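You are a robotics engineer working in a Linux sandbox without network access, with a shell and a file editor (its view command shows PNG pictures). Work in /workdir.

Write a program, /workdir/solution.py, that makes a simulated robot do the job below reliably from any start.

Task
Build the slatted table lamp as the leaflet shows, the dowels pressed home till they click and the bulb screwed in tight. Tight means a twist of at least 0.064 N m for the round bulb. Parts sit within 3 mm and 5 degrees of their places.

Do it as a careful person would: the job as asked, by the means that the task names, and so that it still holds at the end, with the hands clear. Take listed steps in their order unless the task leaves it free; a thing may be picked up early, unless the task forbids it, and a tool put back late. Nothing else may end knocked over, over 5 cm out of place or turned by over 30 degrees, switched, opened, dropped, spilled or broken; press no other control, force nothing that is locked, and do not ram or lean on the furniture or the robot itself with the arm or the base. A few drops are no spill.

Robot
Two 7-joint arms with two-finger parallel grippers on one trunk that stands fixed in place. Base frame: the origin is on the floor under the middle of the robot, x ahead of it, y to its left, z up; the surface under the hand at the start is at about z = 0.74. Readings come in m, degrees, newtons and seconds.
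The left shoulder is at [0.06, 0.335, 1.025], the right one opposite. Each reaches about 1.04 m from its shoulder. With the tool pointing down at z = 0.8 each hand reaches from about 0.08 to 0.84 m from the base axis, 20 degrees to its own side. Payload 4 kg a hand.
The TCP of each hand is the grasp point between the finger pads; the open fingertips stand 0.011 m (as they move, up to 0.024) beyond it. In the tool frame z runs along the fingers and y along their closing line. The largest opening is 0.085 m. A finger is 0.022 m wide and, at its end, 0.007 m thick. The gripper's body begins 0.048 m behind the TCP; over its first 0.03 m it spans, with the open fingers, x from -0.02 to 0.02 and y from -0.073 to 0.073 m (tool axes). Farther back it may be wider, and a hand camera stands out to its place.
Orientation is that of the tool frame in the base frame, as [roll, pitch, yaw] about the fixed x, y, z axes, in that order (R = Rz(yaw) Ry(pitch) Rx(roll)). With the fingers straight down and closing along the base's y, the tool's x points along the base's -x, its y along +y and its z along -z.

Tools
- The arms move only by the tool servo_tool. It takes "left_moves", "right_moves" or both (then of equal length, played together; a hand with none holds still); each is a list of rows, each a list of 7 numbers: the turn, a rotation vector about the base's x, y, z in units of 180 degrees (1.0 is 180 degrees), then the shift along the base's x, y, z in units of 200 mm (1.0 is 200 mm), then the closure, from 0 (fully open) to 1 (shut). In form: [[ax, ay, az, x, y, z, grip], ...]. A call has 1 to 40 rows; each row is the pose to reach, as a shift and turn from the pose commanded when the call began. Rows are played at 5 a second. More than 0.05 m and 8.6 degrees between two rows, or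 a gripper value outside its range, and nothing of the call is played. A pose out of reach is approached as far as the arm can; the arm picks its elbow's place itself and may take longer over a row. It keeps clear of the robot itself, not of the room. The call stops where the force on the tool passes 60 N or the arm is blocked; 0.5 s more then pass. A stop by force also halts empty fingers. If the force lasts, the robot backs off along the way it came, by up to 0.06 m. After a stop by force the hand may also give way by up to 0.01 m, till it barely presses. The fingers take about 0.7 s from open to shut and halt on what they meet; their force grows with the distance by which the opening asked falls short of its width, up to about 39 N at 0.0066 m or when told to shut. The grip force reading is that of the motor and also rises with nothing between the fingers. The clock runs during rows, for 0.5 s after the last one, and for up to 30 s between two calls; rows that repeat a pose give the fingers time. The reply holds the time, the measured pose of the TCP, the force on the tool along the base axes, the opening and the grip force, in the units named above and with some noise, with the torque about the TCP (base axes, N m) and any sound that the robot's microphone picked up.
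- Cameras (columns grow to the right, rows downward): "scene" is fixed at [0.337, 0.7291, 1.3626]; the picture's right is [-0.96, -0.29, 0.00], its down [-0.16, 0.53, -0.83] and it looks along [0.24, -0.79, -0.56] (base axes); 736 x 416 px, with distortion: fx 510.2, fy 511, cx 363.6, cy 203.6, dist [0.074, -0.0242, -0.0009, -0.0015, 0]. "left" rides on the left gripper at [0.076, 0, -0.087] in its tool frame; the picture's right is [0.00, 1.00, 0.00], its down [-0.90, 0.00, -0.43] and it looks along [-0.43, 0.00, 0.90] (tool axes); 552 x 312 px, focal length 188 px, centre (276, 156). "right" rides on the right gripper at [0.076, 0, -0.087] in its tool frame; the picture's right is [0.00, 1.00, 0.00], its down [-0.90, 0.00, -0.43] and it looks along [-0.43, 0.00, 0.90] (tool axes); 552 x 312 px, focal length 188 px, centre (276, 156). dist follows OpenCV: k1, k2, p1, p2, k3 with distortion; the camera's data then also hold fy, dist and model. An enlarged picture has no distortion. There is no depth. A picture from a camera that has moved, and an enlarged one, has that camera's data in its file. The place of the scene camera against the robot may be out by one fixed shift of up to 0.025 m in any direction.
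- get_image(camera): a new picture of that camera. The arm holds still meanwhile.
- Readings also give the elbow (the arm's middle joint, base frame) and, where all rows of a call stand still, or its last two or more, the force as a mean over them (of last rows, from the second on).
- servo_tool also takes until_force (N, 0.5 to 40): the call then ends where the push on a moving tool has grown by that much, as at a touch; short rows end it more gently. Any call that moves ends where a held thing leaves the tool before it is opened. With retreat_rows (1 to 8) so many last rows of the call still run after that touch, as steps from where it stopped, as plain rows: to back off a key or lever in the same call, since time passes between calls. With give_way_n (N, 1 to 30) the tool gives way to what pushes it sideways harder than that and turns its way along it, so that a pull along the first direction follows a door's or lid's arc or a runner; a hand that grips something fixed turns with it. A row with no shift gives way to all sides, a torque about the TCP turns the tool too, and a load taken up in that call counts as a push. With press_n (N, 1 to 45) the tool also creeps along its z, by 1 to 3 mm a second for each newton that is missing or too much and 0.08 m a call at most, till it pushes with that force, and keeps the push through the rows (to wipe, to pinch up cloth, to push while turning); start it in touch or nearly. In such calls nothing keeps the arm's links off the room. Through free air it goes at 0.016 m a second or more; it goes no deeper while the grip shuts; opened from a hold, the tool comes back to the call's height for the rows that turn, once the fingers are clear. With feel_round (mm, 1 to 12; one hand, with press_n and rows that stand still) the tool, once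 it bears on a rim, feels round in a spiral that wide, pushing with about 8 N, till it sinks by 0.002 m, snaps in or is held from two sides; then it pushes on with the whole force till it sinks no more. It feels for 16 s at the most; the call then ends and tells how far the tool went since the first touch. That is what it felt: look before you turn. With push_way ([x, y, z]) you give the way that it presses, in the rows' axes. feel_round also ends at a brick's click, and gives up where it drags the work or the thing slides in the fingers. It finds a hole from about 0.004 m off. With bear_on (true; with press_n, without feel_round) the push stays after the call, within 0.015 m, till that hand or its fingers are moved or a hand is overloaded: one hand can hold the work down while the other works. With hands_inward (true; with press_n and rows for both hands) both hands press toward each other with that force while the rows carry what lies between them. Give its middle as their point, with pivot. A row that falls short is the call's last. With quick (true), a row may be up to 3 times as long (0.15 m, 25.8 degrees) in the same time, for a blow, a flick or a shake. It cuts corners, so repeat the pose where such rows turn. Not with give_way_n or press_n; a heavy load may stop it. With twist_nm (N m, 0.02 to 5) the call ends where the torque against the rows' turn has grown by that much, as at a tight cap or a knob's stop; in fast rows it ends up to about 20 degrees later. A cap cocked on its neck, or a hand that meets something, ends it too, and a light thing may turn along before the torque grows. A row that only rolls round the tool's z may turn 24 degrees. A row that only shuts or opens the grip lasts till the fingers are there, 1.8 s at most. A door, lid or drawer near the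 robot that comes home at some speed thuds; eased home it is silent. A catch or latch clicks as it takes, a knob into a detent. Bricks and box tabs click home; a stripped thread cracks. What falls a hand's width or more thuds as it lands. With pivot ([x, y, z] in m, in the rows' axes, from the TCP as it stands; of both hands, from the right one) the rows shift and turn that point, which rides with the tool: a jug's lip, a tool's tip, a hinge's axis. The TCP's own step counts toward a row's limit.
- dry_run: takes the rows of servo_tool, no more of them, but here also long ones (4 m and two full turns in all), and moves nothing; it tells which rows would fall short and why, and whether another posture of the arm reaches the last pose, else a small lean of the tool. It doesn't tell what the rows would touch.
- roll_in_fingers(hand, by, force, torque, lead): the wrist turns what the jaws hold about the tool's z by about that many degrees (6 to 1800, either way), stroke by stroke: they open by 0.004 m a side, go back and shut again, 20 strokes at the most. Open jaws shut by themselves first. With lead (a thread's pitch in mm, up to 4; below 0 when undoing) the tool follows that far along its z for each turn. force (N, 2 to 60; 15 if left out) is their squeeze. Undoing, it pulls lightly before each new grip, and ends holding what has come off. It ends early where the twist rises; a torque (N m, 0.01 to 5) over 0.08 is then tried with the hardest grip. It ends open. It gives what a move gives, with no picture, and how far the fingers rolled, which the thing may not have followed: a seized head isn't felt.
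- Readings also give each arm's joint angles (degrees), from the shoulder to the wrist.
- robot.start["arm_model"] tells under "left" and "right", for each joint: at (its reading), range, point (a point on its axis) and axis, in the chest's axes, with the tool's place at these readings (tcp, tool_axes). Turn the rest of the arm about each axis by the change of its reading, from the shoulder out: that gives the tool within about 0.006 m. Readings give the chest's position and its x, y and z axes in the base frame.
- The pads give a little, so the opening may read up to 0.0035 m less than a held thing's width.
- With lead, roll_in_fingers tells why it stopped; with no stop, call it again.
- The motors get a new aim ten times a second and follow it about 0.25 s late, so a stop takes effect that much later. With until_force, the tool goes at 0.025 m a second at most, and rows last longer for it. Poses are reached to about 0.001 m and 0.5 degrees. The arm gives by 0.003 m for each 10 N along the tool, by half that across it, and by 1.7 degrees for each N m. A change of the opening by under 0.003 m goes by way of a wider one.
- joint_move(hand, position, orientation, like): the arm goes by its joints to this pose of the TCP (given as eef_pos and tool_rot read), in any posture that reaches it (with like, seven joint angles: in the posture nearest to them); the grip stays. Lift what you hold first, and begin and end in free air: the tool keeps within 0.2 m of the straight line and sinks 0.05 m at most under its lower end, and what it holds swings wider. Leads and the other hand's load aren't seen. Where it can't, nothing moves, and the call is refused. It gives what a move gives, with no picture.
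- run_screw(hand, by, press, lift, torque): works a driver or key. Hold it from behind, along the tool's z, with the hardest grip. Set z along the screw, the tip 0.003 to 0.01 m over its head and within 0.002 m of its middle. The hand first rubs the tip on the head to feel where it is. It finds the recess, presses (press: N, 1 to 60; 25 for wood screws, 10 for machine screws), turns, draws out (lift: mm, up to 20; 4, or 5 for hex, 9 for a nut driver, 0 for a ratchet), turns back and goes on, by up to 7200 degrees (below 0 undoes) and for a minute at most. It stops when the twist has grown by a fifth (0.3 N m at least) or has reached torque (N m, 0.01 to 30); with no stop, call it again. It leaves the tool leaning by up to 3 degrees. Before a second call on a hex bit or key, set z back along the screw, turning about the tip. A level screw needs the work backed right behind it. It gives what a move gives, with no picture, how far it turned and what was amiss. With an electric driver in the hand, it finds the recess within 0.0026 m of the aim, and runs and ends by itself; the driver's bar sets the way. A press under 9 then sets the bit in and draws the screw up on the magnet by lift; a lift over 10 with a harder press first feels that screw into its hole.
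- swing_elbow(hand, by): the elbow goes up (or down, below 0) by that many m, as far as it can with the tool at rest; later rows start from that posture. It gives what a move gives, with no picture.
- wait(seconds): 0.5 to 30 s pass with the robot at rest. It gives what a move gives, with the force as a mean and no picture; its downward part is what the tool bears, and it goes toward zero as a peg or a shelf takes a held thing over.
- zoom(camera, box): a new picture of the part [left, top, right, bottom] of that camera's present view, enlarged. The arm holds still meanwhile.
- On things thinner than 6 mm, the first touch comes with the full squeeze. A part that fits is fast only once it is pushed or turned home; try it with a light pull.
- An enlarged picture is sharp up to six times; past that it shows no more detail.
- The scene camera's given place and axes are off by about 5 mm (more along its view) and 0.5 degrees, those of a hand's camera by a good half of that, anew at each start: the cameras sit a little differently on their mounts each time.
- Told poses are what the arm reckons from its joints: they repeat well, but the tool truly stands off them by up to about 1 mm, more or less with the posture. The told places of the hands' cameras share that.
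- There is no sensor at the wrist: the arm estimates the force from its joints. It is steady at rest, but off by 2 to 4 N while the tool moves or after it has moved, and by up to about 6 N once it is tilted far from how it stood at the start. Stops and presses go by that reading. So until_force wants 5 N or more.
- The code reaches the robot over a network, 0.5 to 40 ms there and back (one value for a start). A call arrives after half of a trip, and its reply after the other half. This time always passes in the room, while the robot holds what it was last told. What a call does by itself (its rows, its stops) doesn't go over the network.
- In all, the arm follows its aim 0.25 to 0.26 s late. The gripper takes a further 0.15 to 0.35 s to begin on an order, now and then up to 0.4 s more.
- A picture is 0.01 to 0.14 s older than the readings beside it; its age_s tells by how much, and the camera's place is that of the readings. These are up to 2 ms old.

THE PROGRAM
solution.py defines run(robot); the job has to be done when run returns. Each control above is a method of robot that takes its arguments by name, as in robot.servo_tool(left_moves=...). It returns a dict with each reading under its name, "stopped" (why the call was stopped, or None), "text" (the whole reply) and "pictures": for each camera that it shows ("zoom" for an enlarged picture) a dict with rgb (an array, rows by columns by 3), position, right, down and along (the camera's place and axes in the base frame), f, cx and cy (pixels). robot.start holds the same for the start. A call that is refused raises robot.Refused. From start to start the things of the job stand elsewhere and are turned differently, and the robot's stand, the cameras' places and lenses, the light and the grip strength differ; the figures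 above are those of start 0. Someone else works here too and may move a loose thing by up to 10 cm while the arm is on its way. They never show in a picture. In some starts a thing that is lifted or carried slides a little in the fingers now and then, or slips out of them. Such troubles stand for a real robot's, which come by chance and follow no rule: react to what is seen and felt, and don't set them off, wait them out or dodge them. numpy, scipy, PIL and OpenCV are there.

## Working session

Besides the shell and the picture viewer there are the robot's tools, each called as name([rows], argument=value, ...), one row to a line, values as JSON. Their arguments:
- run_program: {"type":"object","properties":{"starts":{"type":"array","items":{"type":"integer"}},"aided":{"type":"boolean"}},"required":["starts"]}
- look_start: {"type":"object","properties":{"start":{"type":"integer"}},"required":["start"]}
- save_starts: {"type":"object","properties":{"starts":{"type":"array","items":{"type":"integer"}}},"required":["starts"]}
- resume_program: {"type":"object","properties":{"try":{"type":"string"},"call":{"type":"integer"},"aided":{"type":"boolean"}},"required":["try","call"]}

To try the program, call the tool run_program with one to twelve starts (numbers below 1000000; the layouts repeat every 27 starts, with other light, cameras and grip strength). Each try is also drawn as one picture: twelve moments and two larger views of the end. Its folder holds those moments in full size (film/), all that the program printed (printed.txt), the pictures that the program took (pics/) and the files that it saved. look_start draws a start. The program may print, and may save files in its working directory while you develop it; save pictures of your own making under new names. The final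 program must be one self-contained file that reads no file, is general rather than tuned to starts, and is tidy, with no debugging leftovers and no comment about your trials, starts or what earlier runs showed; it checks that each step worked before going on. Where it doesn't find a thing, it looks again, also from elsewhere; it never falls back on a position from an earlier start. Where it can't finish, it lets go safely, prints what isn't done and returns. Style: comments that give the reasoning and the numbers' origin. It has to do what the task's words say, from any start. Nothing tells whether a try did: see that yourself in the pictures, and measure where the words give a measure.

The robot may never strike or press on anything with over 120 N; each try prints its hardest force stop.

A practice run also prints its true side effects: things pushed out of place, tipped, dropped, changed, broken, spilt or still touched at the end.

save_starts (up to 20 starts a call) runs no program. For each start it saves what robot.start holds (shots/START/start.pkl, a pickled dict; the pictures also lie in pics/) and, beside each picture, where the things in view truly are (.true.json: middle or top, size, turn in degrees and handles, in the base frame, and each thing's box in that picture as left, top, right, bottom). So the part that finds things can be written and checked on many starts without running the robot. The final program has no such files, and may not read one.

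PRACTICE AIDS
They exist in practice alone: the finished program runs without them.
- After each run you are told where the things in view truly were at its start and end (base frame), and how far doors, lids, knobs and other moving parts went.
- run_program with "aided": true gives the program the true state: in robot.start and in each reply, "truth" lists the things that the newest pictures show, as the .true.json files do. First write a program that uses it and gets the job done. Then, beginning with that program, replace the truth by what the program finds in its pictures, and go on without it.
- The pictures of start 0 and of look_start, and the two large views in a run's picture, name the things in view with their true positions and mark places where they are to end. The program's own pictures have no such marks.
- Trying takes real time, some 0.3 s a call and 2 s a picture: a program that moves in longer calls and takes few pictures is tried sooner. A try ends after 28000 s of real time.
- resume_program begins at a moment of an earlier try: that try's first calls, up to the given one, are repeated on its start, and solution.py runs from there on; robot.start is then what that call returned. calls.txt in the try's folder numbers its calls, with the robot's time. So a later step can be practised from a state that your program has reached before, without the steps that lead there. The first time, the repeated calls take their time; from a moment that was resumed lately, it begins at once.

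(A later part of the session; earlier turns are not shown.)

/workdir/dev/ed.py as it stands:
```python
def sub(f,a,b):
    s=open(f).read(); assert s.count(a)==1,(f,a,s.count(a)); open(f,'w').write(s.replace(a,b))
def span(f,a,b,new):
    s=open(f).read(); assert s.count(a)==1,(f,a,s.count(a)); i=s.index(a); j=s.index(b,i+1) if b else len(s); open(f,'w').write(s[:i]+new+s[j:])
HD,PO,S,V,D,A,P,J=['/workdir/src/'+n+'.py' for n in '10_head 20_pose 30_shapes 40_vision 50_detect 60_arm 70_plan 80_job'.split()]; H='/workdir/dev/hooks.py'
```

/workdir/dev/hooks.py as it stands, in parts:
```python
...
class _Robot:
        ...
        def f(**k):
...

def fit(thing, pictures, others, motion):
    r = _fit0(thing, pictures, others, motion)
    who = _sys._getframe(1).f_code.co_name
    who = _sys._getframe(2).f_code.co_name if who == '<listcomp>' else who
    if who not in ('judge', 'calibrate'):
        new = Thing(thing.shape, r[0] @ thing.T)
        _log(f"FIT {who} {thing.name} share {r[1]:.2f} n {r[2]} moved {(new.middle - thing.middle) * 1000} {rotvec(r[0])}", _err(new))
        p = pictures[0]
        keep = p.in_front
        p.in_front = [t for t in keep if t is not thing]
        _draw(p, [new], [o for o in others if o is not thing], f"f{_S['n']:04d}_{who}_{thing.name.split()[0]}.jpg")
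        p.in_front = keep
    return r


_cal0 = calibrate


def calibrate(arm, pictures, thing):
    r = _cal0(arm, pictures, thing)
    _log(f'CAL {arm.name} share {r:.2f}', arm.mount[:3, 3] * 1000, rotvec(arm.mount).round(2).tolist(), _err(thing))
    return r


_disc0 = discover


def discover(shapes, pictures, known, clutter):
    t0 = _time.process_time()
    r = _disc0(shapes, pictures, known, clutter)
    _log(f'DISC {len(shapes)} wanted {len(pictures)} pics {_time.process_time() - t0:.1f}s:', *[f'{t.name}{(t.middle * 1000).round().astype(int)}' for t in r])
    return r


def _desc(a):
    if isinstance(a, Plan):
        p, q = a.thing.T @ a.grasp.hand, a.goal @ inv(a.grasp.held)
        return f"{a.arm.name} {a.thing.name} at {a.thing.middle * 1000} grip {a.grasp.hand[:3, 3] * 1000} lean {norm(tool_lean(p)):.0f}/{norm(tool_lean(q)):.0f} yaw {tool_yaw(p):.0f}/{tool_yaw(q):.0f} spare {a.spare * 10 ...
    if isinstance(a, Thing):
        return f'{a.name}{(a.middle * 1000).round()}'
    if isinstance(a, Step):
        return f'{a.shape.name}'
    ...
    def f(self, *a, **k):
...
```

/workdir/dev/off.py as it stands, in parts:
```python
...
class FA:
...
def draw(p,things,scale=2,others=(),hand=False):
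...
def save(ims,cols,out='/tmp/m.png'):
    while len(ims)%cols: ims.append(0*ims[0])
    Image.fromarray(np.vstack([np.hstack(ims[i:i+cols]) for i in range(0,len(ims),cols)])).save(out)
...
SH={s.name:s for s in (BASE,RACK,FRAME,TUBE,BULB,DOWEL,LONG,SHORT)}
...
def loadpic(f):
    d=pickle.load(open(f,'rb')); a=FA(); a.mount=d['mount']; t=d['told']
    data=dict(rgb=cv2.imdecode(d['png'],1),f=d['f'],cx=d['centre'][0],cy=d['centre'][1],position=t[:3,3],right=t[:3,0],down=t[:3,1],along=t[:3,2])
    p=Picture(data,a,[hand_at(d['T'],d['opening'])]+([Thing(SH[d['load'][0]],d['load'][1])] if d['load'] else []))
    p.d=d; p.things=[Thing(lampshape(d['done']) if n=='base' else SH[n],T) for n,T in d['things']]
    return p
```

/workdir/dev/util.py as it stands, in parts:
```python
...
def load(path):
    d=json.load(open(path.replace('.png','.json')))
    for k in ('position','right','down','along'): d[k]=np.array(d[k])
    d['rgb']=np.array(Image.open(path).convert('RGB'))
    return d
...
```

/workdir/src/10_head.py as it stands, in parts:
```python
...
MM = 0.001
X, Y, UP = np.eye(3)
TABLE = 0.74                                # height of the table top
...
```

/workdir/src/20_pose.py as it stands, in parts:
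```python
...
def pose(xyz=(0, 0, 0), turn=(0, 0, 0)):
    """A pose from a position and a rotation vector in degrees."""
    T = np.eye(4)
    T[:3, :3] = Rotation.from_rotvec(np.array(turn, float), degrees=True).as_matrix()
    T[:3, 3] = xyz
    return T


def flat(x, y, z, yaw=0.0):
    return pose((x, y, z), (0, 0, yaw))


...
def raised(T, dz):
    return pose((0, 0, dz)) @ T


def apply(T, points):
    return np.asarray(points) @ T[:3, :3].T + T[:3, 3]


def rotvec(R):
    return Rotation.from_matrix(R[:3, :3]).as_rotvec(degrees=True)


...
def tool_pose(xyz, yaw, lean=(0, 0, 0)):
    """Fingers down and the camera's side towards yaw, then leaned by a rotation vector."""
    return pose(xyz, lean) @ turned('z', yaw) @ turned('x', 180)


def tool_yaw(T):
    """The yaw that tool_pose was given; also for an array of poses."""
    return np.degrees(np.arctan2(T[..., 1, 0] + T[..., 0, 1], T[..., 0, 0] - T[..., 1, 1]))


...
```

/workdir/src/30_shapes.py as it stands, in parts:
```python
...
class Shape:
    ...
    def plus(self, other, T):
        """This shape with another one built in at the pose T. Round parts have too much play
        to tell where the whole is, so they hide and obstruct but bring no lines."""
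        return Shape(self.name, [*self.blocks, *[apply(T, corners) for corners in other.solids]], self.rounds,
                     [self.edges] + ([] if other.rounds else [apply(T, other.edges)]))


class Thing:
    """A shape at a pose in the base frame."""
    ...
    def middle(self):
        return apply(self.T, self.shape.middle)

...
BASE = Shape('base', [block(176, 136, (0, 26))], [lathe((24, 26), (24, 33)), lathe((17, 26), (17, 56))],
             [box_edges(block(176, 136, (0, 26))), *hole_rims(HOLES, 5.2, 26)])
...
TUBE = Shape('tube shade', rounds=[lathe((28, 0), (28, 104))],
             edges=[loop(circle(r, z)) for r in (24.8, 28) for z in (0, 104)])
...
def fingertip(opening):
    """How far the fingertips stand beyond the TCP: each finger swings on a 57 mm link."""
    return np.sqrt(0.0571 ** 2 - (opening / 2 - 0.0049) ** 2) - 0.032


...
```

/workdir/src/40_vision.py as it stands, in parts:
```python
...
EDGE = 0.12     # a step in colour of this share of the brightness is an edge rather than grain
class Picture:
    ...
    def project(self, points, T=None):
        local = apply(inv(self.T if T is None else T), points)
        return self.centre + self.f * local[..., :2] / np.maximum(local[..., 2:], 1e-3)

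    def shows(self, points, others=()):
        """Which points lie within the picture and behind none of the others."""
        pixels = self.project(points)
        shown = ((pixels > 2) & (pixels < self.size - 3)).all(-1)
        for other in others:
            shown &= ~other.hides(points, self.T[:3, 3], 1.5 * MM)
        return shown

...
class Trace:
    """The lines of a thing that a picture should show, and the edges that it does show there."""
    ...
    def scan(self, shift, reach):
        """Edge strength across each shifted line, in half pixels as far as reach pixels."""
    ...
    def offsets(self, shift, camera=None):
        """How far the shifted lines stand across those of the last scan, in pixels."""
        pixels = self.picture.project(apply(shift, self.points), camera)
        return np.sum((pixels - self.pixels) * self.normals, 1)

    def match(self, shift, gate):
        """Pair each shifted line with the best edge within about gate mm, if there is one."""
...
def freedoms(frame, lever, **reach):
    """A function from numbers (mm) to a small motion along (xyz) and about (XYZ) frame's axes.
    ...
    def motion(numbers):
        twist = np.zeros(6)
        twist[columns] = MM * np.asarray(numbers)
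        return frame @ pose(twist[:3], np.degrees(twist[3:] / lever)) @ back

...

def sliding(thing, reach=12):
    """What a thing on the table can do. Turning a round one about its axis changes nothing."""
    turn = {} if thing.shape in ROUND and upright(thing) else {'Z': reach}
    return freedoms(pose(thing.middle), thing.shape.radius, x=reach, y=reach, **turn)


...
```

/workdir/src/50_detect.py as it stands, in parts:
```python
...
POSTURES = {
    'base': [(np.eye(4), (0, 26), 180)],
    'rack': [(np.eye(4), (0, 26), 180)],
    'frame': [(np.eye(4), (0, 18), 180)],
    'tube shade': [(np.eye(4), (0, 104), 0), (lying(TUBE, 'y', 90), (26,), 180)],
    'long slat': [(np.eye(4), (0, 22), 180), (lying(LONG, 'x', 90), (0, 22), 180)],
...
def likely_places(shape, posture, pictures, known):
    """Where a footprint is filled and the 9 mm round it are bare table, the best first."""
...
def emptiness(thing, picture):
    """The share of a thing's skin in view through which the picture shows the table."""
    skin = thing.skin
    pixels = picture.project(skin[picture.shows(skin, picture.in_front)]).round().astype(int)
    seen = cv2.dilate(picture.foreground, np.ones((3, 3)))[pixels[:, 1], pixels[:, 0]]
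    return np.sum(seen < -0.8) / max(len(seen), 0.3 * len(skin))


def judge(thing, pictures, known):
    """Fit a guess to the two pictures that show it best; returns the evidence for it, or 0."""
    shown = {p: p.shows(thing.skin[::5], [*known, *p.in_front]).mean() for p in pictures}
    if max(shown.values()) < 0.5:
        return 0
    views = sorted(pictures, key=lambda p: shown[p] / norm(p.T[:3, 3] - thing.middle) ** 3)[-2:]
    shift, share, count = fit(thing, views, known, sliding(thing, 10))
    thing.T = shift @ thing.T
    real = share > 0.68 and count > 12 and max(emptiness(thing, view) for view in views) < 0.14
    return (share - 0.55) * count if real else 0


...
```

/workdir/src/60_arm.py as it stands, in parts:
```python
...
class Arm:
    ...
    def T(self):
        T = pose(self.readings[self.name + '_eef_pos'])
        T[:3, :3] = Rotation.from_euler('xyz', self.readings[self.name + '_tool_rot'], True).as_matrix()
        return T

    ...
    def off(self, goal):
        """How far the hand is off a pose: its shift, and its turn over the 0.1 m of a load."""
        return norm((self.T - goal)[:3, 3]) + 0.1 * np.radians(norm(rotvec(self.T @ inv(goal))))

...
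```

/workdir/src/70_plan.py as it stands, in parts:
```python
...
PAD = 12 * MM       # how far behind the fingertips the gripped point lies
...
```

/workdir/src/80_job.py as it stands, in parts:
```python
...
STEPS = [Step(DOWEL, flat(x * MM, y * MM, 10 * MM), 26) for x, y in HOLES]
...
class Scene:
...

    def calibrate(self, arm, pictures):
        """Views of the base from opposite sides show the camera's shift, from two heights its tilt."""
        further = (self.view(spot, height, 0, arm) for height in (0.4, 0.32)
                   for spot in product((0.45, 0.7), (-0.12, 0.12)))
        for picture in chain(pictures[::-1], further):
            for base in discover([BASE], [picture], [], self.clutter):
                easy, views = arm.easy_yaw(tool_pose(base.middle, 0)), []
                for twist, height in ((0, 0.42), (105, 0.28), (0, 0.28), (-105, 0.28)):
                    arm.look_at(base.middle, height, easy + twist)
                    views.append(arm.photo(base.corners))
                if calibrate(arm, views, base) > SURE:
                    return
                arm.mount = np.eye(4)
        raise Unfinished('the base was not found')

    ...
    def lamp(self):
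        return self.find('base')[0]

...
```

View /tmp/m.png

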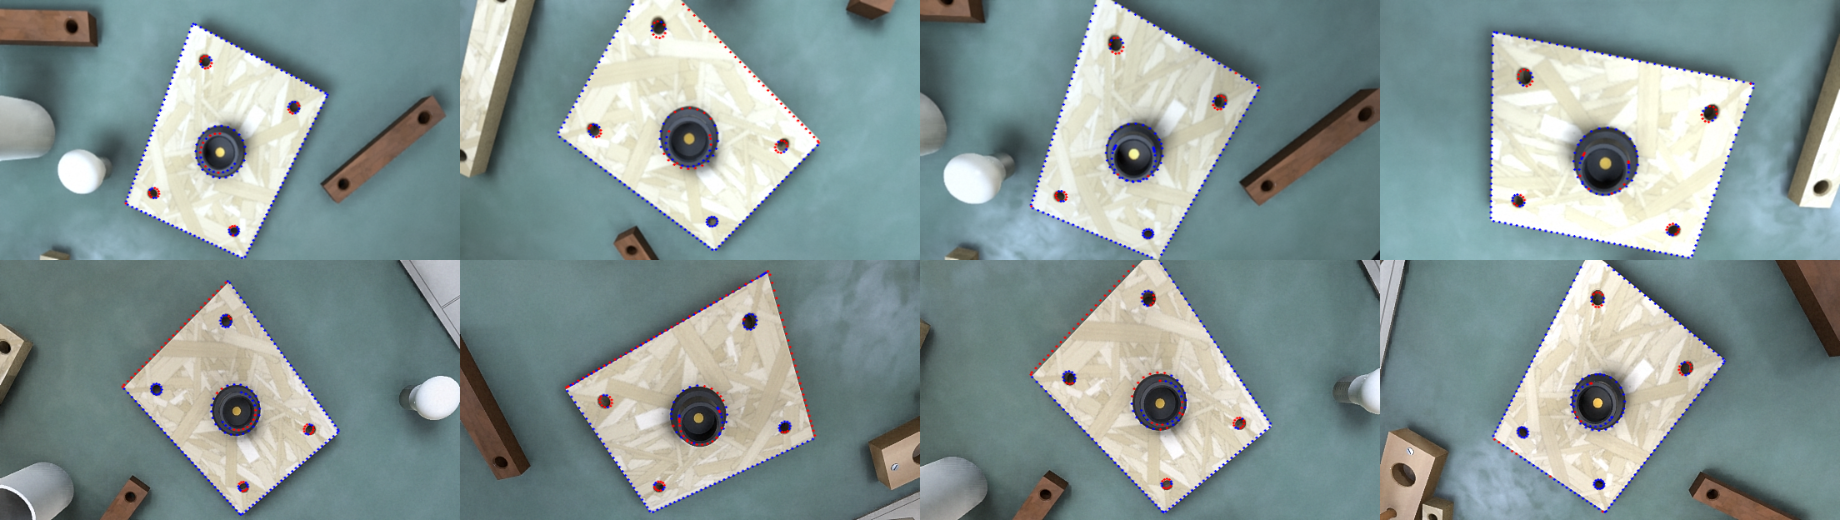

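```bash
cd /workdir && cat > /tmp/t2.py <<'E'
exec(open('/workdir/dev/off.py').read())
np.set_printoptions(precision=2)
run='011_start11'
for n in (8,10,12,16,20,24,26):
    p=loadpic(f'/workdir/runs/{run}/p{n:04d}.pkl'); p.arm.mount=np.eye(4)
    t=[t for t in p.d['truth'] if t['name']=='lamp base'][0]
    b=Thing(BASE,flat(*t['centre'][:2],TABLE,t['yaw']))
    sh,s,c=fit(b,[p],[],sliding(b,10)); b.T=sh@b.T
    g=list(islice(likely_places(BASE,POSTURES['base'][0],[p],[]),3))
    print(n,'shown',p.shows(b.skin,p.in_front).mean().round(2),round(s,2),c,'empt',round(emptiness(b,p),2),[(q.middle*1000).round() for q in g], b.middle*1000)
P=[loadpic(f'/workdir/runs/{run}/p{n:04d}.pkl') for n in (28,30,32,34)]
a=FA()
for p in P: p.arm=a
for x,y in ((0.510,-0.184),(0.514,-0.176)):
    b=Thing(BASE,flat(x,y,TABLE,t['yaw']))
    print([round(fit(b,[p],[],sliding(b))[1],2) for p in P])
    print(calibrate(a,P,b),a.mount[:3,3]*1000,rotvec(a.mount),b.middle*1000,t['centre'])
    print([round(fit(b,[p],[],sliding(b))[1],2) for p in P]); a.mount=np.eye(4)
E
python3 /tmp/t2.py
```

```text
8 shown 0.2 0.8 153 empt 0.0 [array([753., 138., 768.]), array([894., -60., 768.]), array([750., 102., 768.])] [ 508.65 -180.72  768.  ]
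10 shown 0.96 0.49 227 empt 0.0 [array([ 510., -183.,  768.]), array([ 528., -159.,  768.]), array([ 498., -207.,  768.])] [ 515.16 -180.33  768.  ]
12 shown 1.0 0.51 212 empt 0.0 [array([ 513., -180.,  768.]), array([ 501., -153.,  768.]), array([ 498., -204.,  768.])] [ 514.4  -181.52  768.  ]
16 shown 0.96 0.68 235 empt 0.0 [array([ 510., -174.,  768.]), array([ 498., -153.,  768.]), array([ 525., -156.,  768.])] [ 507.47 -177.34  768.  ]
20 shown 0.87 0.62 163 empt 0.0 [array([ 507., -180.,  768.]), array([ 525., -204.,  768.]), array([ 528., -156.,  768.])] [ 511.06 -181.41  768.  ]
24 shown 0.93 0.69 216 empt 0.0 [array([ 507., -174.,  768.]), array([ 495., -153.,  768.]), array([ 525., -156.,  768.])] [ 509.76 -177.41  768.  ]
26 shown 0.91 0.67 231 empt 0.0 [array([ 510., -189.,  768.]), array([753., 141., 768.]), array([747., 102., 768.])] [ 510.12 -183.67  768.  ]
[np.float64(0.52), np.float64(0.48), np.float64(0.47), np.float64(0.47)]
0.635632183908046 [ 0.08 -5.51  4.19] [-0.26 -0.28 -0.09] [ 513.36 -177.21  768.  ] [0.513, -0.177, 0.768]
[np.float64(0.84), np.float64(0.86), np.float64(0.84), np.float64(0.82)]
[np.float64(0.5), np.float64(0.49), np.float64(0.47), np.float64(0.42)]
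0.5442020665901263 [-1.93 -8.65  1.38] [-0.91 -0.03  0.01] [ 513.46 -176.7   768.  ] [0.513, -0.177, 0.768]
[np.float64(0.71), np.float64(0.57), np.float64(0.54), np.float64(0.5)]
```

```bash
cd /workdir && cat > /tmp/t2.py <<'E'
exec(open('/workdir/dev/off.py').read())
run='011_start11'; ims=[]
for n in (10,12):
    p=loadpic(f'/workdir/runs/{run}/p{n:04d}.pkl'); p.arm.mount=np.eye(4)
    t=[t for t in p.d['truth'] if t['name']=='lamp base'][0]
    b=Thing(BASE,flat(*t['centre'][:2],TABLE,t['yaw']))
    sh,s,c=fit(b,[p],[],sliding(b,10)); b.T=sh@b.T
    im=draw(p,[b],5); u,v=(p.project(b.middle)*5).astype(int); im=np.pad(im,((400,400),(400,400),(0,0)))
    ims.append(im[v+400-330:v+400+330,u+400-400:u+400+400])
save(ims,2)
E
python3 /tmp/t2.py
```

```text
(no output)
```

View /tmp/m.png

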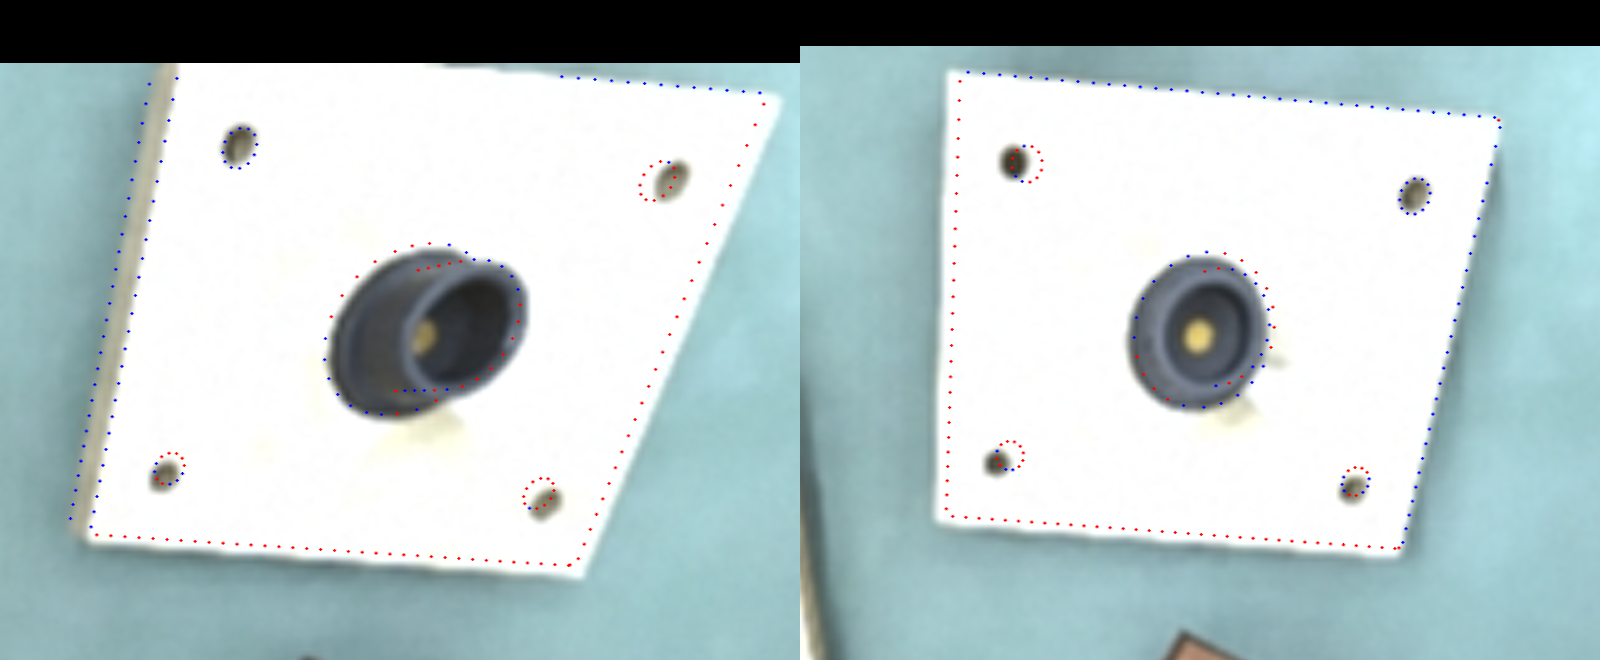

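```bash
cd /workdir && python3 - <<'E'
exec(open('dev/ed.py').read())
span(V,'def fit(thing','def calibrate','''def fit(thing, pictures, others, motion):
    """Find the motion that lays a thing's lines on the edges seen."""
    traces = [Trace(thing, picture, others) for picture in pictures]
    traces = [trace for trace in traces if len(trace.lines) > 3]
    numbers, reach = 0 * motion.reach, motion.reach
    if not traces:
        return Fit(thing.T, 0.0, 0)
    # Parallel edges lie a few mm apart, so a whole grid of the wider freedoms is tried first.
    while reach.max() > 1.5:
        step = np.where(reach > 1.5, reach / 7, 0)
        grid = np.array(list(product(*[s * np.arange(-7, 8) if s else [0] for s in step])))
        votes = -norm((numbers + grid) / motion.reach, axis=1)
        for trace in traces:
            steps, strength = trace.scan(motion(numbers), 1.8 * reach.max() * trace.mm.max())
            slack = 1 + 2 * round(step.max() * trace.mm.mean())
            strength = cv2.dilate(np.float32(strength ** 2 / (strength ** 2 + EDGE ** 2)), np.ones((1, slack)))
            rates = np.array([trace.offsets(motion(numbers + one)) for one in np.eye(len(numbers))])
            cells = np.clip(2 * (grid @ rates - steps[0]) + 0.5, 0, len(steps) - 1).astype(int)
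            votes += strength[np.arange(len(strength)), cells].sum(1)
        numbers, reach = numbers + grid[votes.argmax()], 1.5 * step

    # Then each line is drawn to its edge. Neighbouring pieces err alike, so all of them count
    # as 12 measurements; what the picture leaves open stays as it is.
    def misfit(more):
        misses = np.concatenate([trace.misfit(motion(start + more)) for trace in traces])
        misses *= np.sqrt(12 / max(len(misses), 12) / np.hypot(1, misses))      # outliers count less
        return np.r_[more / 3, (start + more) / motion.reach, misses]

    for gate in (1.5, 0.8):
        start = numbers
        for trace in traces:
            trace.match(motion(start), gate)
        numbers = start + least_squares(misfit, 0 * start, max_nfev=8).x
    for trace in traces:
        trace.match(motion(numbers), 1.5)
    found = np.concatenate([trace.found for trace in traces])
    return Fit(motion(numbers) @ thing.T, found.mean(), len(found))


''')
sub(V,'def sliding(thing','''# The pose found, the share of the thing's lines that then lie on an edge, and their number.
Fit = namedtuple('Fit', 'T share count')


def sliding(thing''')
span(V,'def calibrate',None,'''def calibrate(arm, pictures, thing):
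    """Find how the camera sits on its mount, from views of one thing from several sides.

    The told place is out by some 3 mm and 0.3 degrees: hence the lever of 3 mm / 0.3 degrees.
    Till then a thing seems to float, so each view's first fit is free in height too.
    """
    slide, mount = sliding(thing), freedoms(np.eye(4), 0.57, **dict.fromkeys('xyzXYZ', 3))
    floating = freedoms(pose(thing.middle), thing.shape.radius, x=15, y=15, z=12, Z=10)
    arm.mount, numbers = np.eye(4), np.zeros(9)
    traces = [Trace(thing, picture, []) for picture in pictures]
    shifts = [fit(thing, [picture], [], floating).T @ inv(thing.T) for picture in pictures]
    for gate in (2.0, 1.5, 1.0, 1.0):
        for trace, shift in zip(traces, shifts):
            trace.match(shift, gate)
        numbers = least_squares(lambda n: np.concatenate(
            [n[:6]] + [t.misfit(slide(n[6:]), t.picture.told @ mount(n[:6])) for t in traces]),
            numbers, loss='soft_l1', f_scale=2).x
        arm.mount, shifts = mount(numbers[:6]), [slide(numbers[6:])] * len(traces)
    thing.T = shifts[0] @ thing.T
    return np.concatenate([trace.found for trace in traces]).mean()


''')
s=open(V).read()
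a=s.index('# The pose found, the share'); b=s.index('def sliding(thing'); blk=s[a:b]; s=s[:a]+s[b:]; s=s.replace('def fit(thing',blk+'def fit(thing'); open(V,'w').write(s.rstrip('\n')+'\n\n\n')
sub(D,'''    shift, share, count = fit(thing, views, known, sliding(thing, 10))
    thing.T = shift @ thing.T
''','''    thing.T, share, count = fit(thing, views, known, sliding(thing, 10))
''')
E
cat > /tmp/t2.py <<'E'
exec(open('/workdir/dev/off.py').read())
np.set_printoptions(precision=1); rng=np.random.default_rng(1)
for run in sorted(glob.glob('/workdir/runs/011_start*')):
    L=open(f'{run}/log.txt').read().splitlines()
    for l in [l for l in L if 'CAL' in l]:
        n=int(l.split()[0])
        P=[loadpic(f) for f in [f for f in sorted(glob.glob(f'{run}/p[0-9]*.pkl')) if int(f[-8:-4])<=n][-4:]]
        a=FA()
        for p in P: p.arm=a
        t=[t for t in P[-1].d['truth'] if t['name']=='lamp base'][0]
        b=Thing(BASE,flat(*(t['centre'][:2]+rng.normal(size=2)*0.004),TABLE,t['yaw']+rng.normal())); t0=time.time()
        s=calibrate(a,P,b)
        print(run[-7:],' '.join(l.split()[3:10]),'->',round(s,2),a.mount[:3,3]*1000,rotvec(a.mount).round(2).tolist(),(b.middle-t['centre'])[:2]*1000,round(time.time()-t0,1))
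E
python3 /tmp/t2.py
```

```text
_start0 left share 0.89 [1.3 1.1 3.7] [-0.11, -> 0.9 [1.2 1.  3.7] [-0.12, 0.1, 0.0] [-0.5 -0.2] 1.2
_start0 right share 0.90 [-0.2 0.9 -6.1] [-0.05, -> 0.89 [-0.2  0.9 -6. ] [-0.05, 0.08, 0.0] [-0.7 -0.7] 1.0
_start1 left share 0.91 [-0.5 2.2 -2.7] [-0.05, -> 0.92 [-0.5  2.2 -2.7] [-0.05, -0.15, -0.06] [0.4 0.5] 1.1
_start1 right share 0.91 [ 1. -1.1 1. -> 0.91 [ 1.  -1.1  1. ] [-0.15, 0.02, 0.02] [-0.1 -0.2] 1.0
start10 left share 0.88 [ 1.9 -2. 1.9] -> 0.87 [ 2.  -2.1  1.9] [0.13, 0.03, -0.02] [-0.8 -0.1] 1.2
start10 right share 0.88 [ 3. -1.9 1. -> 0.88 [ 3.  -1.9  1. ] [0.21, -0.09, -0.03] [-0.7 -0. ] 1.1
start11 left share 0.64 [-0.2 -5.5 4.3] [-0.25, -> 0.9 [-0.3 -4.6  5.5] [-0.08, -0.24, -0.07] [0.4 0.1] 1.1
start11 right share 0.90 [ 0.5 -0.4 -0. -> 0.89 [ 0.5 -0.4 -0. ] [-0.06, -0.37, -0.05] [0.9 0.2] 1.1
_start2 left share 0.90 [-0.2 -0.5 1.9] [-0.11, -> 0.89 [-0.3 -0.4  1.9] [-0.1, -0.15, -0.03] [0.5 0.6] 1.0
_start2 right share 0.92 [-0.3 0.4 -2.2] [-0.03, -> 0.91 [-0.4  0.4 -2.2] [-0.04, 0.1, 0.03] [ 0.5 -0.3] 1.1
_start3 left share 0.91 [ 1.4 0.5 -1.9] -> 0.9 [ 1.4  0.6 -1.9] [0.2, -0.17, -0.01] [ 1.  -0.9] 1.0
_start3 right share 0.91 [0.9 3.5 1.5] [0.14, -> 0.9 [0.9 3.6 1.5] [0.15, 0.3, 0.03] [-0.2  0.7] 1.1
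_start4 left share 0.92 [ 1.5 -0.3 -1.7] -> 0.91 [ 1.5 -0.3 -1.8] [-0.17, 0.22, 0.03] [ 1.4 -0.3] 1.0
_start4 right share 0.91 [ 0.4 -0.7 -0. -> 0.91 [ 0.4 -0.7 -0. ] [-0.12, -0.05, 0.0] [0.6 0.5] 1.0
_start5 left share 0.90 [-1.9 -3.4 -8. ] -> 0.88 [-1.3 -3.2 -8.4] [-0.07, -0.24, -0.23] [3.  1.2] 1.1
_start5 right share 0.92 [-2.5 0.2 -0.6] [-0.18, -> 0.9 [-2.6  0.3 -0.6] [-0.16, 0.0, -0.03] [-1.  -1.4] 1.0
_start6 left share 0.91 [ 2.2 -1.4 1.4] -> 0.92 [ 2.2 -1.4  1.5] [-0.2, -0.27, -0.07] [-0.5 -0.4] 1.0
_start6 right share 0.91 [-0.5 -0.5 2.6] [0.26, -> 0.91 [-0.5 -0.5  2.6] [0.26, 0.52, 0.05] [-0.4  0.1] 1.0
_start7 left share 0.91 [ 2.5 -2.1 2.6] -> 0.9 [ 2.5 -2.   2.6] [0.35, 0.22, 0.07] [-0.3  0.8] 1.0
_start7 right share 0.91 [-2.3 3.3 -2.2] [-0.09, -> 0.9 [-2.3  3.3 -2.2] [-0.09, 0.03, -0.01] [-0.2  0.8] 1.1
_start8 left share 0.89 [0.9 1.3 4.9] [-0.09, -> 0.89 [0.9 1.3 4.8] [-0.07, 0.2, 0.03] [ 1.2 -0.4] 1.0
_start8 right share 0.75 [ 0.8 1.5 -6.4] -> 0.91 [ 0.8  0.7 -7.6] [0.2, -0.13, -0.07] [ 0.1 -1. ] 0.9
_start9 left share 0.91 [-5.4 1.3 -1.6] [-0.01, -> 0.9 [-5.4  1.3 -1.6] [-0.01, 0.02, -0.0] [-0.4 -1.4] 0.9
_start9 right share 0.92 [1.5 1.5 0.1] [0.2, -> 0.92 [1.5 1.6 0.1] [0.21, -0.06, 0.0] [ 0.3 -1. ] 1.1
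```

```bash
cd /workdir && cat > /tmp/t3.py <<'E'
exec(open('/workdir/dev/off.py').read())
np.set_printoptions(precision=2); rng=np.random.default_rng(1)
out=pickle.load(open('/tmp/loads.pkl','rb'))
def ml(p,T,w,others,slides=(0.3,8,30)):
    held=p.in_front[1]; held.T=T; H=p.d['T']
    pads=tool_pose(apply(H,UP*(fingertip(w)-PAD)),tool_yaw(H))
    return [fit(held,[p],others,freedoms(pads,held.shape.radius,x=1,y=1,z=s,Y=s,X=0.5,Z=10 if held.shape is BASE else 0.3)) for s in slides],pads
def dev(sh,A,B):
    a,b=apply(A,sh.corners),apply(B,sh.corners); low=b[:,2]<b[:,2].min()+0.008
    return norm((a-b)[low,:2],axis=1).max()*1000,np.abs(a-b)[low,2].max()*1000
R={}
for o in out:
    if not o[3] or '010_' in o[0]: continue
    if len(R.get(o[4],[]))>=22: continue
    p=loadpic(o[10]); T=p.d['T']@o[9]; sh=SH[o[4]]
    F,pads=ml(p,T,p.d['width'],p.things,(0.3,8))
    M=pads@pose((0,0,rng.uniform(-6,6)*MM),(0,rng.uniform(-6,6),0))@inv(pads)
    G,_=ml(p,M@T,p.d['width'],p.things,(0.3,8))
    R.setdefault(o[4],[]).append([F[0].share,F[1].share-F[0].share,*dev(sh,F[0].T,T),*dev(sh,F[1].T,F[0].T),G[0].share,G[1].share-G[0].share,*dev(sh,G[0].T,F[0].T),*dev(sh,G[1].T,F[0].T),*dev(sh,G[int(G[1].share>G[0].share+0.06)].T,F[0].T)])
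for k,a in R.items():
    a=np.array(a); print(k,len(a))
    for nm,c in zip('tight gain t-nom_xy z wide-t_xy z | P:tight gain t_xy z w_xy z sel_xy z'.replace('| ','').split(),a.T): print('   ',nm,np.percentile(c,[0,50,90,100]),end='')
    print()
E
python3 /tmp/t3.py
```

```text
long slat 22
    tight [0.81 0.93 0.95 0.97]    gain [-0.12  0.    0.04  0.06]    t-nom_xy [0.31 0.56 1.05 1.18]    z [0.02 0.07 0.13 0.15]    wide-t_xy [0.02 0.32 0.71 1.33]    z [0.22 1.22 3.7  4.93]    P:tight [0.44 0.84 0.98 1.  ]    gain [-0.02  0.06  0.27  0.5 ]    t_xy [0.39 1.02 1.82 2.15]    z [ 2.1   7.24 13.33 14.93]    w_xy [0.04 0.37 1.18 1.25]    z [0.24 1.26 5.62 6.34]    sel_xy [0.15 0.65 1.6  2.15]    z [ 0.24  2.58  9.83 14.93]
base 11
    tight [0.56 0.98 0.99 0.99]    gain [-0.01  0.    0.04  0.42]    t-nom_xy [0.53 1.43 4.77 8.43]    z [0.14 0.23 0.29 0.44]    wide-t_xy [0.07 0.18 0.22 1.05]    z [0.33 1.05 1.58 4.27]    P:tight [0.37 0.57 0.71 0.82]    gain [0.11 0.4  0.6  0.61]    t_xy [0.42 2.55 7.23 8.92]    z [ 2.61  5.95 14.59 16.19]    w_xy [0.06 0.19 0.31 1.03]    z [0.29 1.03 1.93 4.  ]    sel_xy [0.06 0.19 0.31 1.03]    z [0.29 1.03 1.93 4.  ]
dowel 22
    tight [1. 1. 1. 1.]    gain [0. 0. 0. 0.]    t-nom_xy [0.04 0.58 0.9  1.15]    z [0.01 0.05 0.08 0.09]    wide-t_xy [0.01 0.16 0.31 0.49]    z [0.07 0.45 1.32 1.92]    P:tight [0.56 0.85 1.   1.  ]    gain [0.   0.15 0.43 0.44]    t_xy [ 0.43  2.04 11.21 12.93]    z [0.59 2.35 4.1  5.04]    w_xy [0.01 0.18 0.44 2.84]    z [0.06 0.55 1.05 1.78]    sel_xy [0.01 0.29 0.89 2.84]    z [0.06 0.7  2.29 3.6 ]
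bulb 22
    tight [0.67 0.85 0.87 0.93]    gain [-0.04  0.    0.02  0.19]    t-nom_xy [0.13 0.73 1.23 1.74]    z [0.03 0.11 0.25 0.35]    wide-t_xy [0.   0.37 0.69 1.67]    z [0.07 0.42 2.14 5.84]    P:tight [0.44 0.6  0.86 0.87]    gain [0.   0.25 0.37 0.46]    t_xy [0.19 1.63 3.99 5.63]    z [0.46 3.86 5.87 6.18]    w_xy [0.02 0.3  0.76 3.69]    z [0.11 0.37 2.37 7.33]    sel_xy [0.02 0.35 1.39 3.69]    z [0.13 0.43 2.85 7.33]
tube shade 10
    tight [0.67 0.74 0.82 0.84]    gain [-0.03  0.    0.02  0.02]    t-nom_xy [0.41 0.58 1.26 1.32]    z [0.05 0.13 0.29 0.36]    wide-t_xy [0.03 0.37 0.97 3.47]    z [0.19 0.34 0.63 1.63]    P:tight [0.35 0.6  0.68 0.78]    gain [0.08 0.18 0.29 0.31]    t_xy [0.47 4.18 7.2  7.69]    z [1.75 4.14 6.28 7.68]    w_xy [0.03 0.31 0.59 0.7 ]    z [0.19 0.31 0.43 0.51]    sel_xy [0.03 0.31 0.59 0.7 ]    z [0.19 0.31 0.43 0.51]
short slat 22
    tight [0.86 0.96 0.97 0.99]    gain [-0.01  0.03  0.07  0.11]    t-nom_xy [0.37 0.76 1.03 1.11]    z [0.1  0.16 0.24 0.34]    wide-t_xy [0.11 0.37 0.65 0.7 ]    z [1.11 2.19 3.83 4.61]    P:tight [0.51 0.77 0.92 1.  ]    gain [0.   0.2  0.31 0.32]    t_xy [0.42 1.02 2.   2.9 ]    z [ 3.24  6.38  9.39 10.26]    w_xy [0.05 0.38 0.58 0.68]    z [ 0.89  2.16  3.46 11.45]    sel_xy [0.05 0.39 0.67 0.91]    z [ 0.89  2.21  4.02 11.45]
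```

```bash
cd /workdir && cat > /tmp/t4.py <<'E'
exec(open('/workdir/dev/off.py').read())
np.set_printoptions(precision=2)
TN={'base':'lamp base','bulb':'round bulb','frame':'lamp frame','dowel':'beech dowel'}
R={}
def test(p,lamp,st,f):
    part=Thing(st.shape,lamp.T@st.place); play=3 if st.shape is TUBE else 1.5
    if p.shows(part.skin,p.in_front).mean()<0.6: return
    ts=[t for t in p.d['truth'] if t['name']==TN.get(st.shape.name,st.shape.name) and norm(t['centre'][:2]-part.middle[:2])<0.01 and t['centre'][2]>part.middle[2]-0.005]
    up=min(t['centre'][2]-part.middle[2] for t in ts)*1000 if ts else None
    O=[t for t in p.things if t.name!='base']+[lamp]
    a=fit(part,[p],O,freedoms(part.T,part.shape.radius,x=play,y=play,X=1,Y=1,Z=1))
    g=Thing(part.shape,raised(part.T,0.016))
    b=fit(g,[p],O,freedoms(g.T,part.shape.radius,z=16,x=play,y=play,X=1,Y=1,Z=1))
    R.setdefault((st.shape.name,'absent' if up is None else 'home' if up<3 else 'proud'),[]).append([a.share,b.share,b.share-a.share,(b.T-part.T)[2,3]*1000-(up or 0),a.count,f])
for run in sorted(glob.glob('/workdir/runs/011_start*')):
    if run.endswith('start5'): continue
    cnt={}
    for f in sorted(glob.glob(run+'/p[0-9]*.pkl')):
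        d=pickle.load(open(f,'rb'))
        if d['who']!='inspect' : continue
        cnt[d['done']]=cnt.get(d['done'],0)+1
        if cnt[d['done']]>2: continue
        p=loadpic(f); lamp=[t for t in p.things if t.name=='base'][0]; st=STEPS[d['done']]
        lamp.T=fit(lamp,[p],[t for t in p.things if t is not lamp]+[Thing(st.shape,lamp.T@st.place)],sliding(lamp)).T
        test(p,lamp,st,f)
        lamp.shape=lamp.shape.plus(st.shape,st.place)
        if d['done']<14: test(p,lamp,STEPS[d['done']+1],f)
for k in sorted(R):
    a=np.array([r[:5] for r in R[k]]); print(k,len(a),*[f'{nm} {np.percentile(c,[0,10,50,90,100])}' for nm,c in zip('tight wide gain dz'.split(),a.T)],'n',a[:,4].min())
    if k[1]=='home': print('      worst',[(r[5][-18:-4],round(r[0],2)) for r in sorted(R[k])[:2]])
E
python3 /tmp/t4.py
```

```text
('bulb', 'absent') 13 tight [0.12 0.15 0.33 0.48 0.5 ] wide [0.19 0.22 0.31 0.59 1.  ] gain [-0.08 -0.08  0.04  0.29  0.5 ] dz [-8.68 -2.49  9.71 21.9  25.92] n 24.0
('bulb', 'home') 8 tight [0.77 0.77 0.8  0.88 0.9 ] wide [0.73 0.75 0.84 0.86 0.88] gain [-0.04 -0.04 -0.    0.04  0.05] dz [0.48 0.6  1.17 2.   2.09] n 30.0
      worst [('1_start6/p0388', np.float64(0.77)), ('1_start9/p0275', np.float64(0.77))]
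('bulb', 'proud') 9 tight [0.4  0.43 0.53 0.61 0.63] wide [0.67 0.73 0.88 0.97 0.97] gain [0.23 0.25 0.28 0.44 0.47] dz [-1.86 -0.94  1.    1.93  2.06] n 30.0
('dowel', 'absent') 19 tight [0.03 0.05 0.08 0.2  0.22] wide [0.04 0.08 0.27 0.34 0.47] gain [-0.    0.    0.16  0.26  0.28] dz [ 7.41 12.79 15.24 16.62 27.42] n 23.0
('dowel', 'home') 44 tight [0.77 0.84 1.   1.   1.  ] wide [0.76 0.81 0.88 1.   1.  ] gain [-0.24 -0.17 -0.1   0.01  0.2 ] dz [-3.87 -2.16  5.87 16.01 35.19] n 56.0
      worst [('_start10/p0196', np.float64(0.77)), ('_start10/p0133', np.float64(0.8))]
('frame', 'absent') 1 tight [0.25 0.25 0.25 0.25 0.25] wide [0.41 0.41 0.41 0.41 0.41] gain [0.16 0.16 0.16 0.16 0.16] dz [-1.16 -1.16 -1.16 -1.16 -1.16] n 216.0
('long slat', 'absent') 32 tight [0.   0.   0.19 0.42 0.52] wide [0.01 0.06 0.23 0.34 0.39] gain [-0.14 -0.09  0.02  0.11  0.32] dz [-2.45  1.74 14.   25.88 34.7 ] n 42.0
('long slat', 'home') 26 tight [0.5  0.73 0.88 0.97 0.99] wide [0.73 0.78 0.88 0.96 0.99] gain [-0.04 -0.01  0.    0.03  0.29] dz [-2.23 -1.35 -0.32  4.26 10.82] n 48.0
      worst [('_start11/p0369', np.float64(0.5)), ('1_start6/p0490', np.float64(0.53))]
('long slat', 'proud') 6 tight [0.31 0.34 0.44 0.47 0.47] wide [0.68 0.73 0.81 0.88 0.93] gain [0.31 0.32 0.39 0.46 0.48] dz [-4.97 -4.47 -3.5  -2.65 -2.44] n 76.0
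('short slat', 'absent') 28 tight [0.   0.   0.05 0.17 0.39] wide [0.05 0.07 0.2  0.3  0.39] gain [-0.01  0.01  0.14  0.21  0.27] dz [-6.59 -4.04 15.78 20.5  24.95] n 42.0
('short slat', 'home') 16 tight [0.91 0.95 0.99 1.   1.  ] wide [0.93 0.95 0.99 1.   1.  ] gain [-0.07  0.    0.    0.02  0.09] dz [-1.81 -1.61 -1.38 -0.62  2.43] n 66.0
      worst [('_start10/p0482', np.float64(0.91)), ('1_start1/p0498', np.float64(0.95))]
('short slat', 'proud') 2 tight [0.11 0.11 0.14 0.16 0.17] wide [0.97 0.97 0.97 0.98 0.98] gain [0.81 0.82 0.84 0.86 0.87] dz [-4.42 -4.12 -2.94 -1.75 -1.46] n 66.0
('tube shade', 'absent') 20 tight [0.09 0.09 0.17 0.23 0.24] wide [0.13 0.14 0.21 0.24 0.27] gain [-0.06 -0.03  0.03  0.08  0.13] dz [-3.46 -2.61  6.44 30.74 35.58] n 104.0
('tube shade', 'home') 9 tight [0.7  0.8  0.91 0.94 0.94] wide [0.74 0.81 0.9  0.91 0.92] gain [-0.04 -0.03 -0.02  0.02  0.04] dz [-0.02  0.15  0.34  0.86  0.9 ] n 104.0
      worst [('1_start9/p0313', np.float64(0.7)), ('1_start3/p0760', np.float64(0.82))]
```

```bash
cd /workdir && grep -E 'inspect long|< inspect' runs/011_start11/log.txt runs/011_start6/log.txt runs/011_start4/log.txt | awk '($2+0>=360)' | sed -e 's/  */ /g' -e 's/runs.011_//' -e 's/.log.txt//' | grep FIT | head -14 | cut -c1-150; cat > /tmp/t2.py <<'E'
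exec(open('/workdir/dev/off.py').read())
ims=[]
for f in ('011_start11/p0369','011_start6/p0490'):
    p=loadpic(f'/workdir/runs/{f}.pkl'); lamp=[t for t in p.things if t.name=='base'][0]; st=STEPS[p.d['done']]
    lamp.T=fit(lamp,[p],[Thing(st.shape,lamp.T@st.place)],sliding(lamp)).T
    ims.append(draw(p,[lamp,Thing(st.shape,lamp.T@st.place)],1.5))
    print([ (t['centre'],t['yaw'],t['tilt']) for t in p.d['truth'] if t['name'] in('long slat','lamp base') and norm(t['centre']-lamp.middle)<0.1], (lamp.T@st.place)[:3,3])
save(ims,2)
E
python3 /tmp/t2.py
```

```text
start11: 361 725.7 FIT inspect long slat share 0.68 n 76 moved [-0.2 0.1 28.8] [-0.7 -0.2 0.1] err [ 0.4 -1.5 0.8] yaw 0.5 tilt 0.7/4
start11: 369 742.0 FIT inspect long slat share 0.71 n 49 moved [-1. -0.3 7.5] [-1.3 5.6 -0.3] err [1. 0.2 7.5] yaw 0.2 tilt 5.7/0
start11: 377 754.6 FIT inspect long slat share 0.75 n 48 moved [ 0.1 -1.7 5.4] [-0.4 1. -0.3] err [ 2.3 -1.4 5.4] yaw 0.2 tilt 1.1/0
start11: 385 767.0 FIT inspect long slat share 0.73 n 48 moved [-0.6 -1.1 2.9] [-0.6 0.7 -0.2] err [ 1.4 -0.7 2.9] yaw 0.2 tilt 0.9/0
start11: 393 779.5 FIT inspect long slat share 0.69 n 48 moved [-0.7 -1. 2.4] [-0.6 0.8 -0.2] err [ 1.4 -0.5 2.4] yaw 0.3 tilt 1.1/0
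start6: 443 841.4 FIT inspect long slat share 0.75 n 77 moved [ 0. -0.4 25.3] [ 0.1 0.1 -0.5] err [-0.6 -0.5 -2.7] yaw -0.1 tilt 0.1/3
start6: 451 857.8 FIT inspect long slat share 0.93 n 76 moved [ 1.2 -0.4 -0.5] [0. 0.2 0.2] err [-1.1 -0.4 -0.5] yaw -0.4 tilt 0.2/0
start6: 482 908.5 FIT inspect long slat share 0.88 n 77 moved [-0.8 -0.4 -3.1] [ 0. -0.1 -0.2] err [-0.3 0.2 -3.1] yaw 0.2 tilt 0.1/0
start6: 490 924.9 FIT inspect long slat share 0.69 n 51 moved [ 0.6 -0.7 10.9] [ 0.1 2.3 -0.2] err [ 1.9 -0.1 10.9] yaw 0.3 tilt 2.3/0
start6: 498 937.5 FIT inspect long slat share 0.73 n 49 moved [0.1 1.4 8.5] [ 0.2 2.7 -0.3] err [1.3 2.2 8.5] yaw 0.3 tilt 2.7/0
start6: 506 950.1 FIT inspect long slat share 0.70 n 50 moved [ 0.4 0.2 10.5] [ 0.1 3.9 -0.1] err [ 1.4 1. 10.5] yaw -0.6 tilt 3.9/0
start6: 514 962.8 FIT inspect long slat share 0.68 n 50 moved [ 0.7 -0.5 11.5] [ 0. 3.9 -0.1] err [ 2.1 0.2 11.5] yaw -0.6 tilt 3.9/0
start6: 522 975.4 FIT inspect long slat share 0.59 n 51 moved [-0.6 0.7 3.3] [ 0.3 -0.1 -0.2] err [0.5 1.4 3.3] yaw -0.7 tilt 0.3/0
start6: 549 1024.3 FIT inspect long slat share 0.95 n 77 moved [-1.2 0.3 19.5] [ 0. -0.1 -0.2] err [-0.3 -0.5 -2.5] yaw -0.5 tilt 0.2/0
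[([0.5, -0.08, 0.768], 104.0, 0), ([0.545, -0.069, 0.777], -76.0, 0), ([0.456, -0.091, 0.777], 104.0, 0)] [ 0.458  -0.0905  0.766 ]
[([0.481, -0.02, 0.768], -90.0, 0), ([0.527, -0.02, 0.777], -90.0, 0), ([0.435, -0.02, 0.777], 89.0, 0)] [ 0.4362 -0.0194  0.766 ]
```

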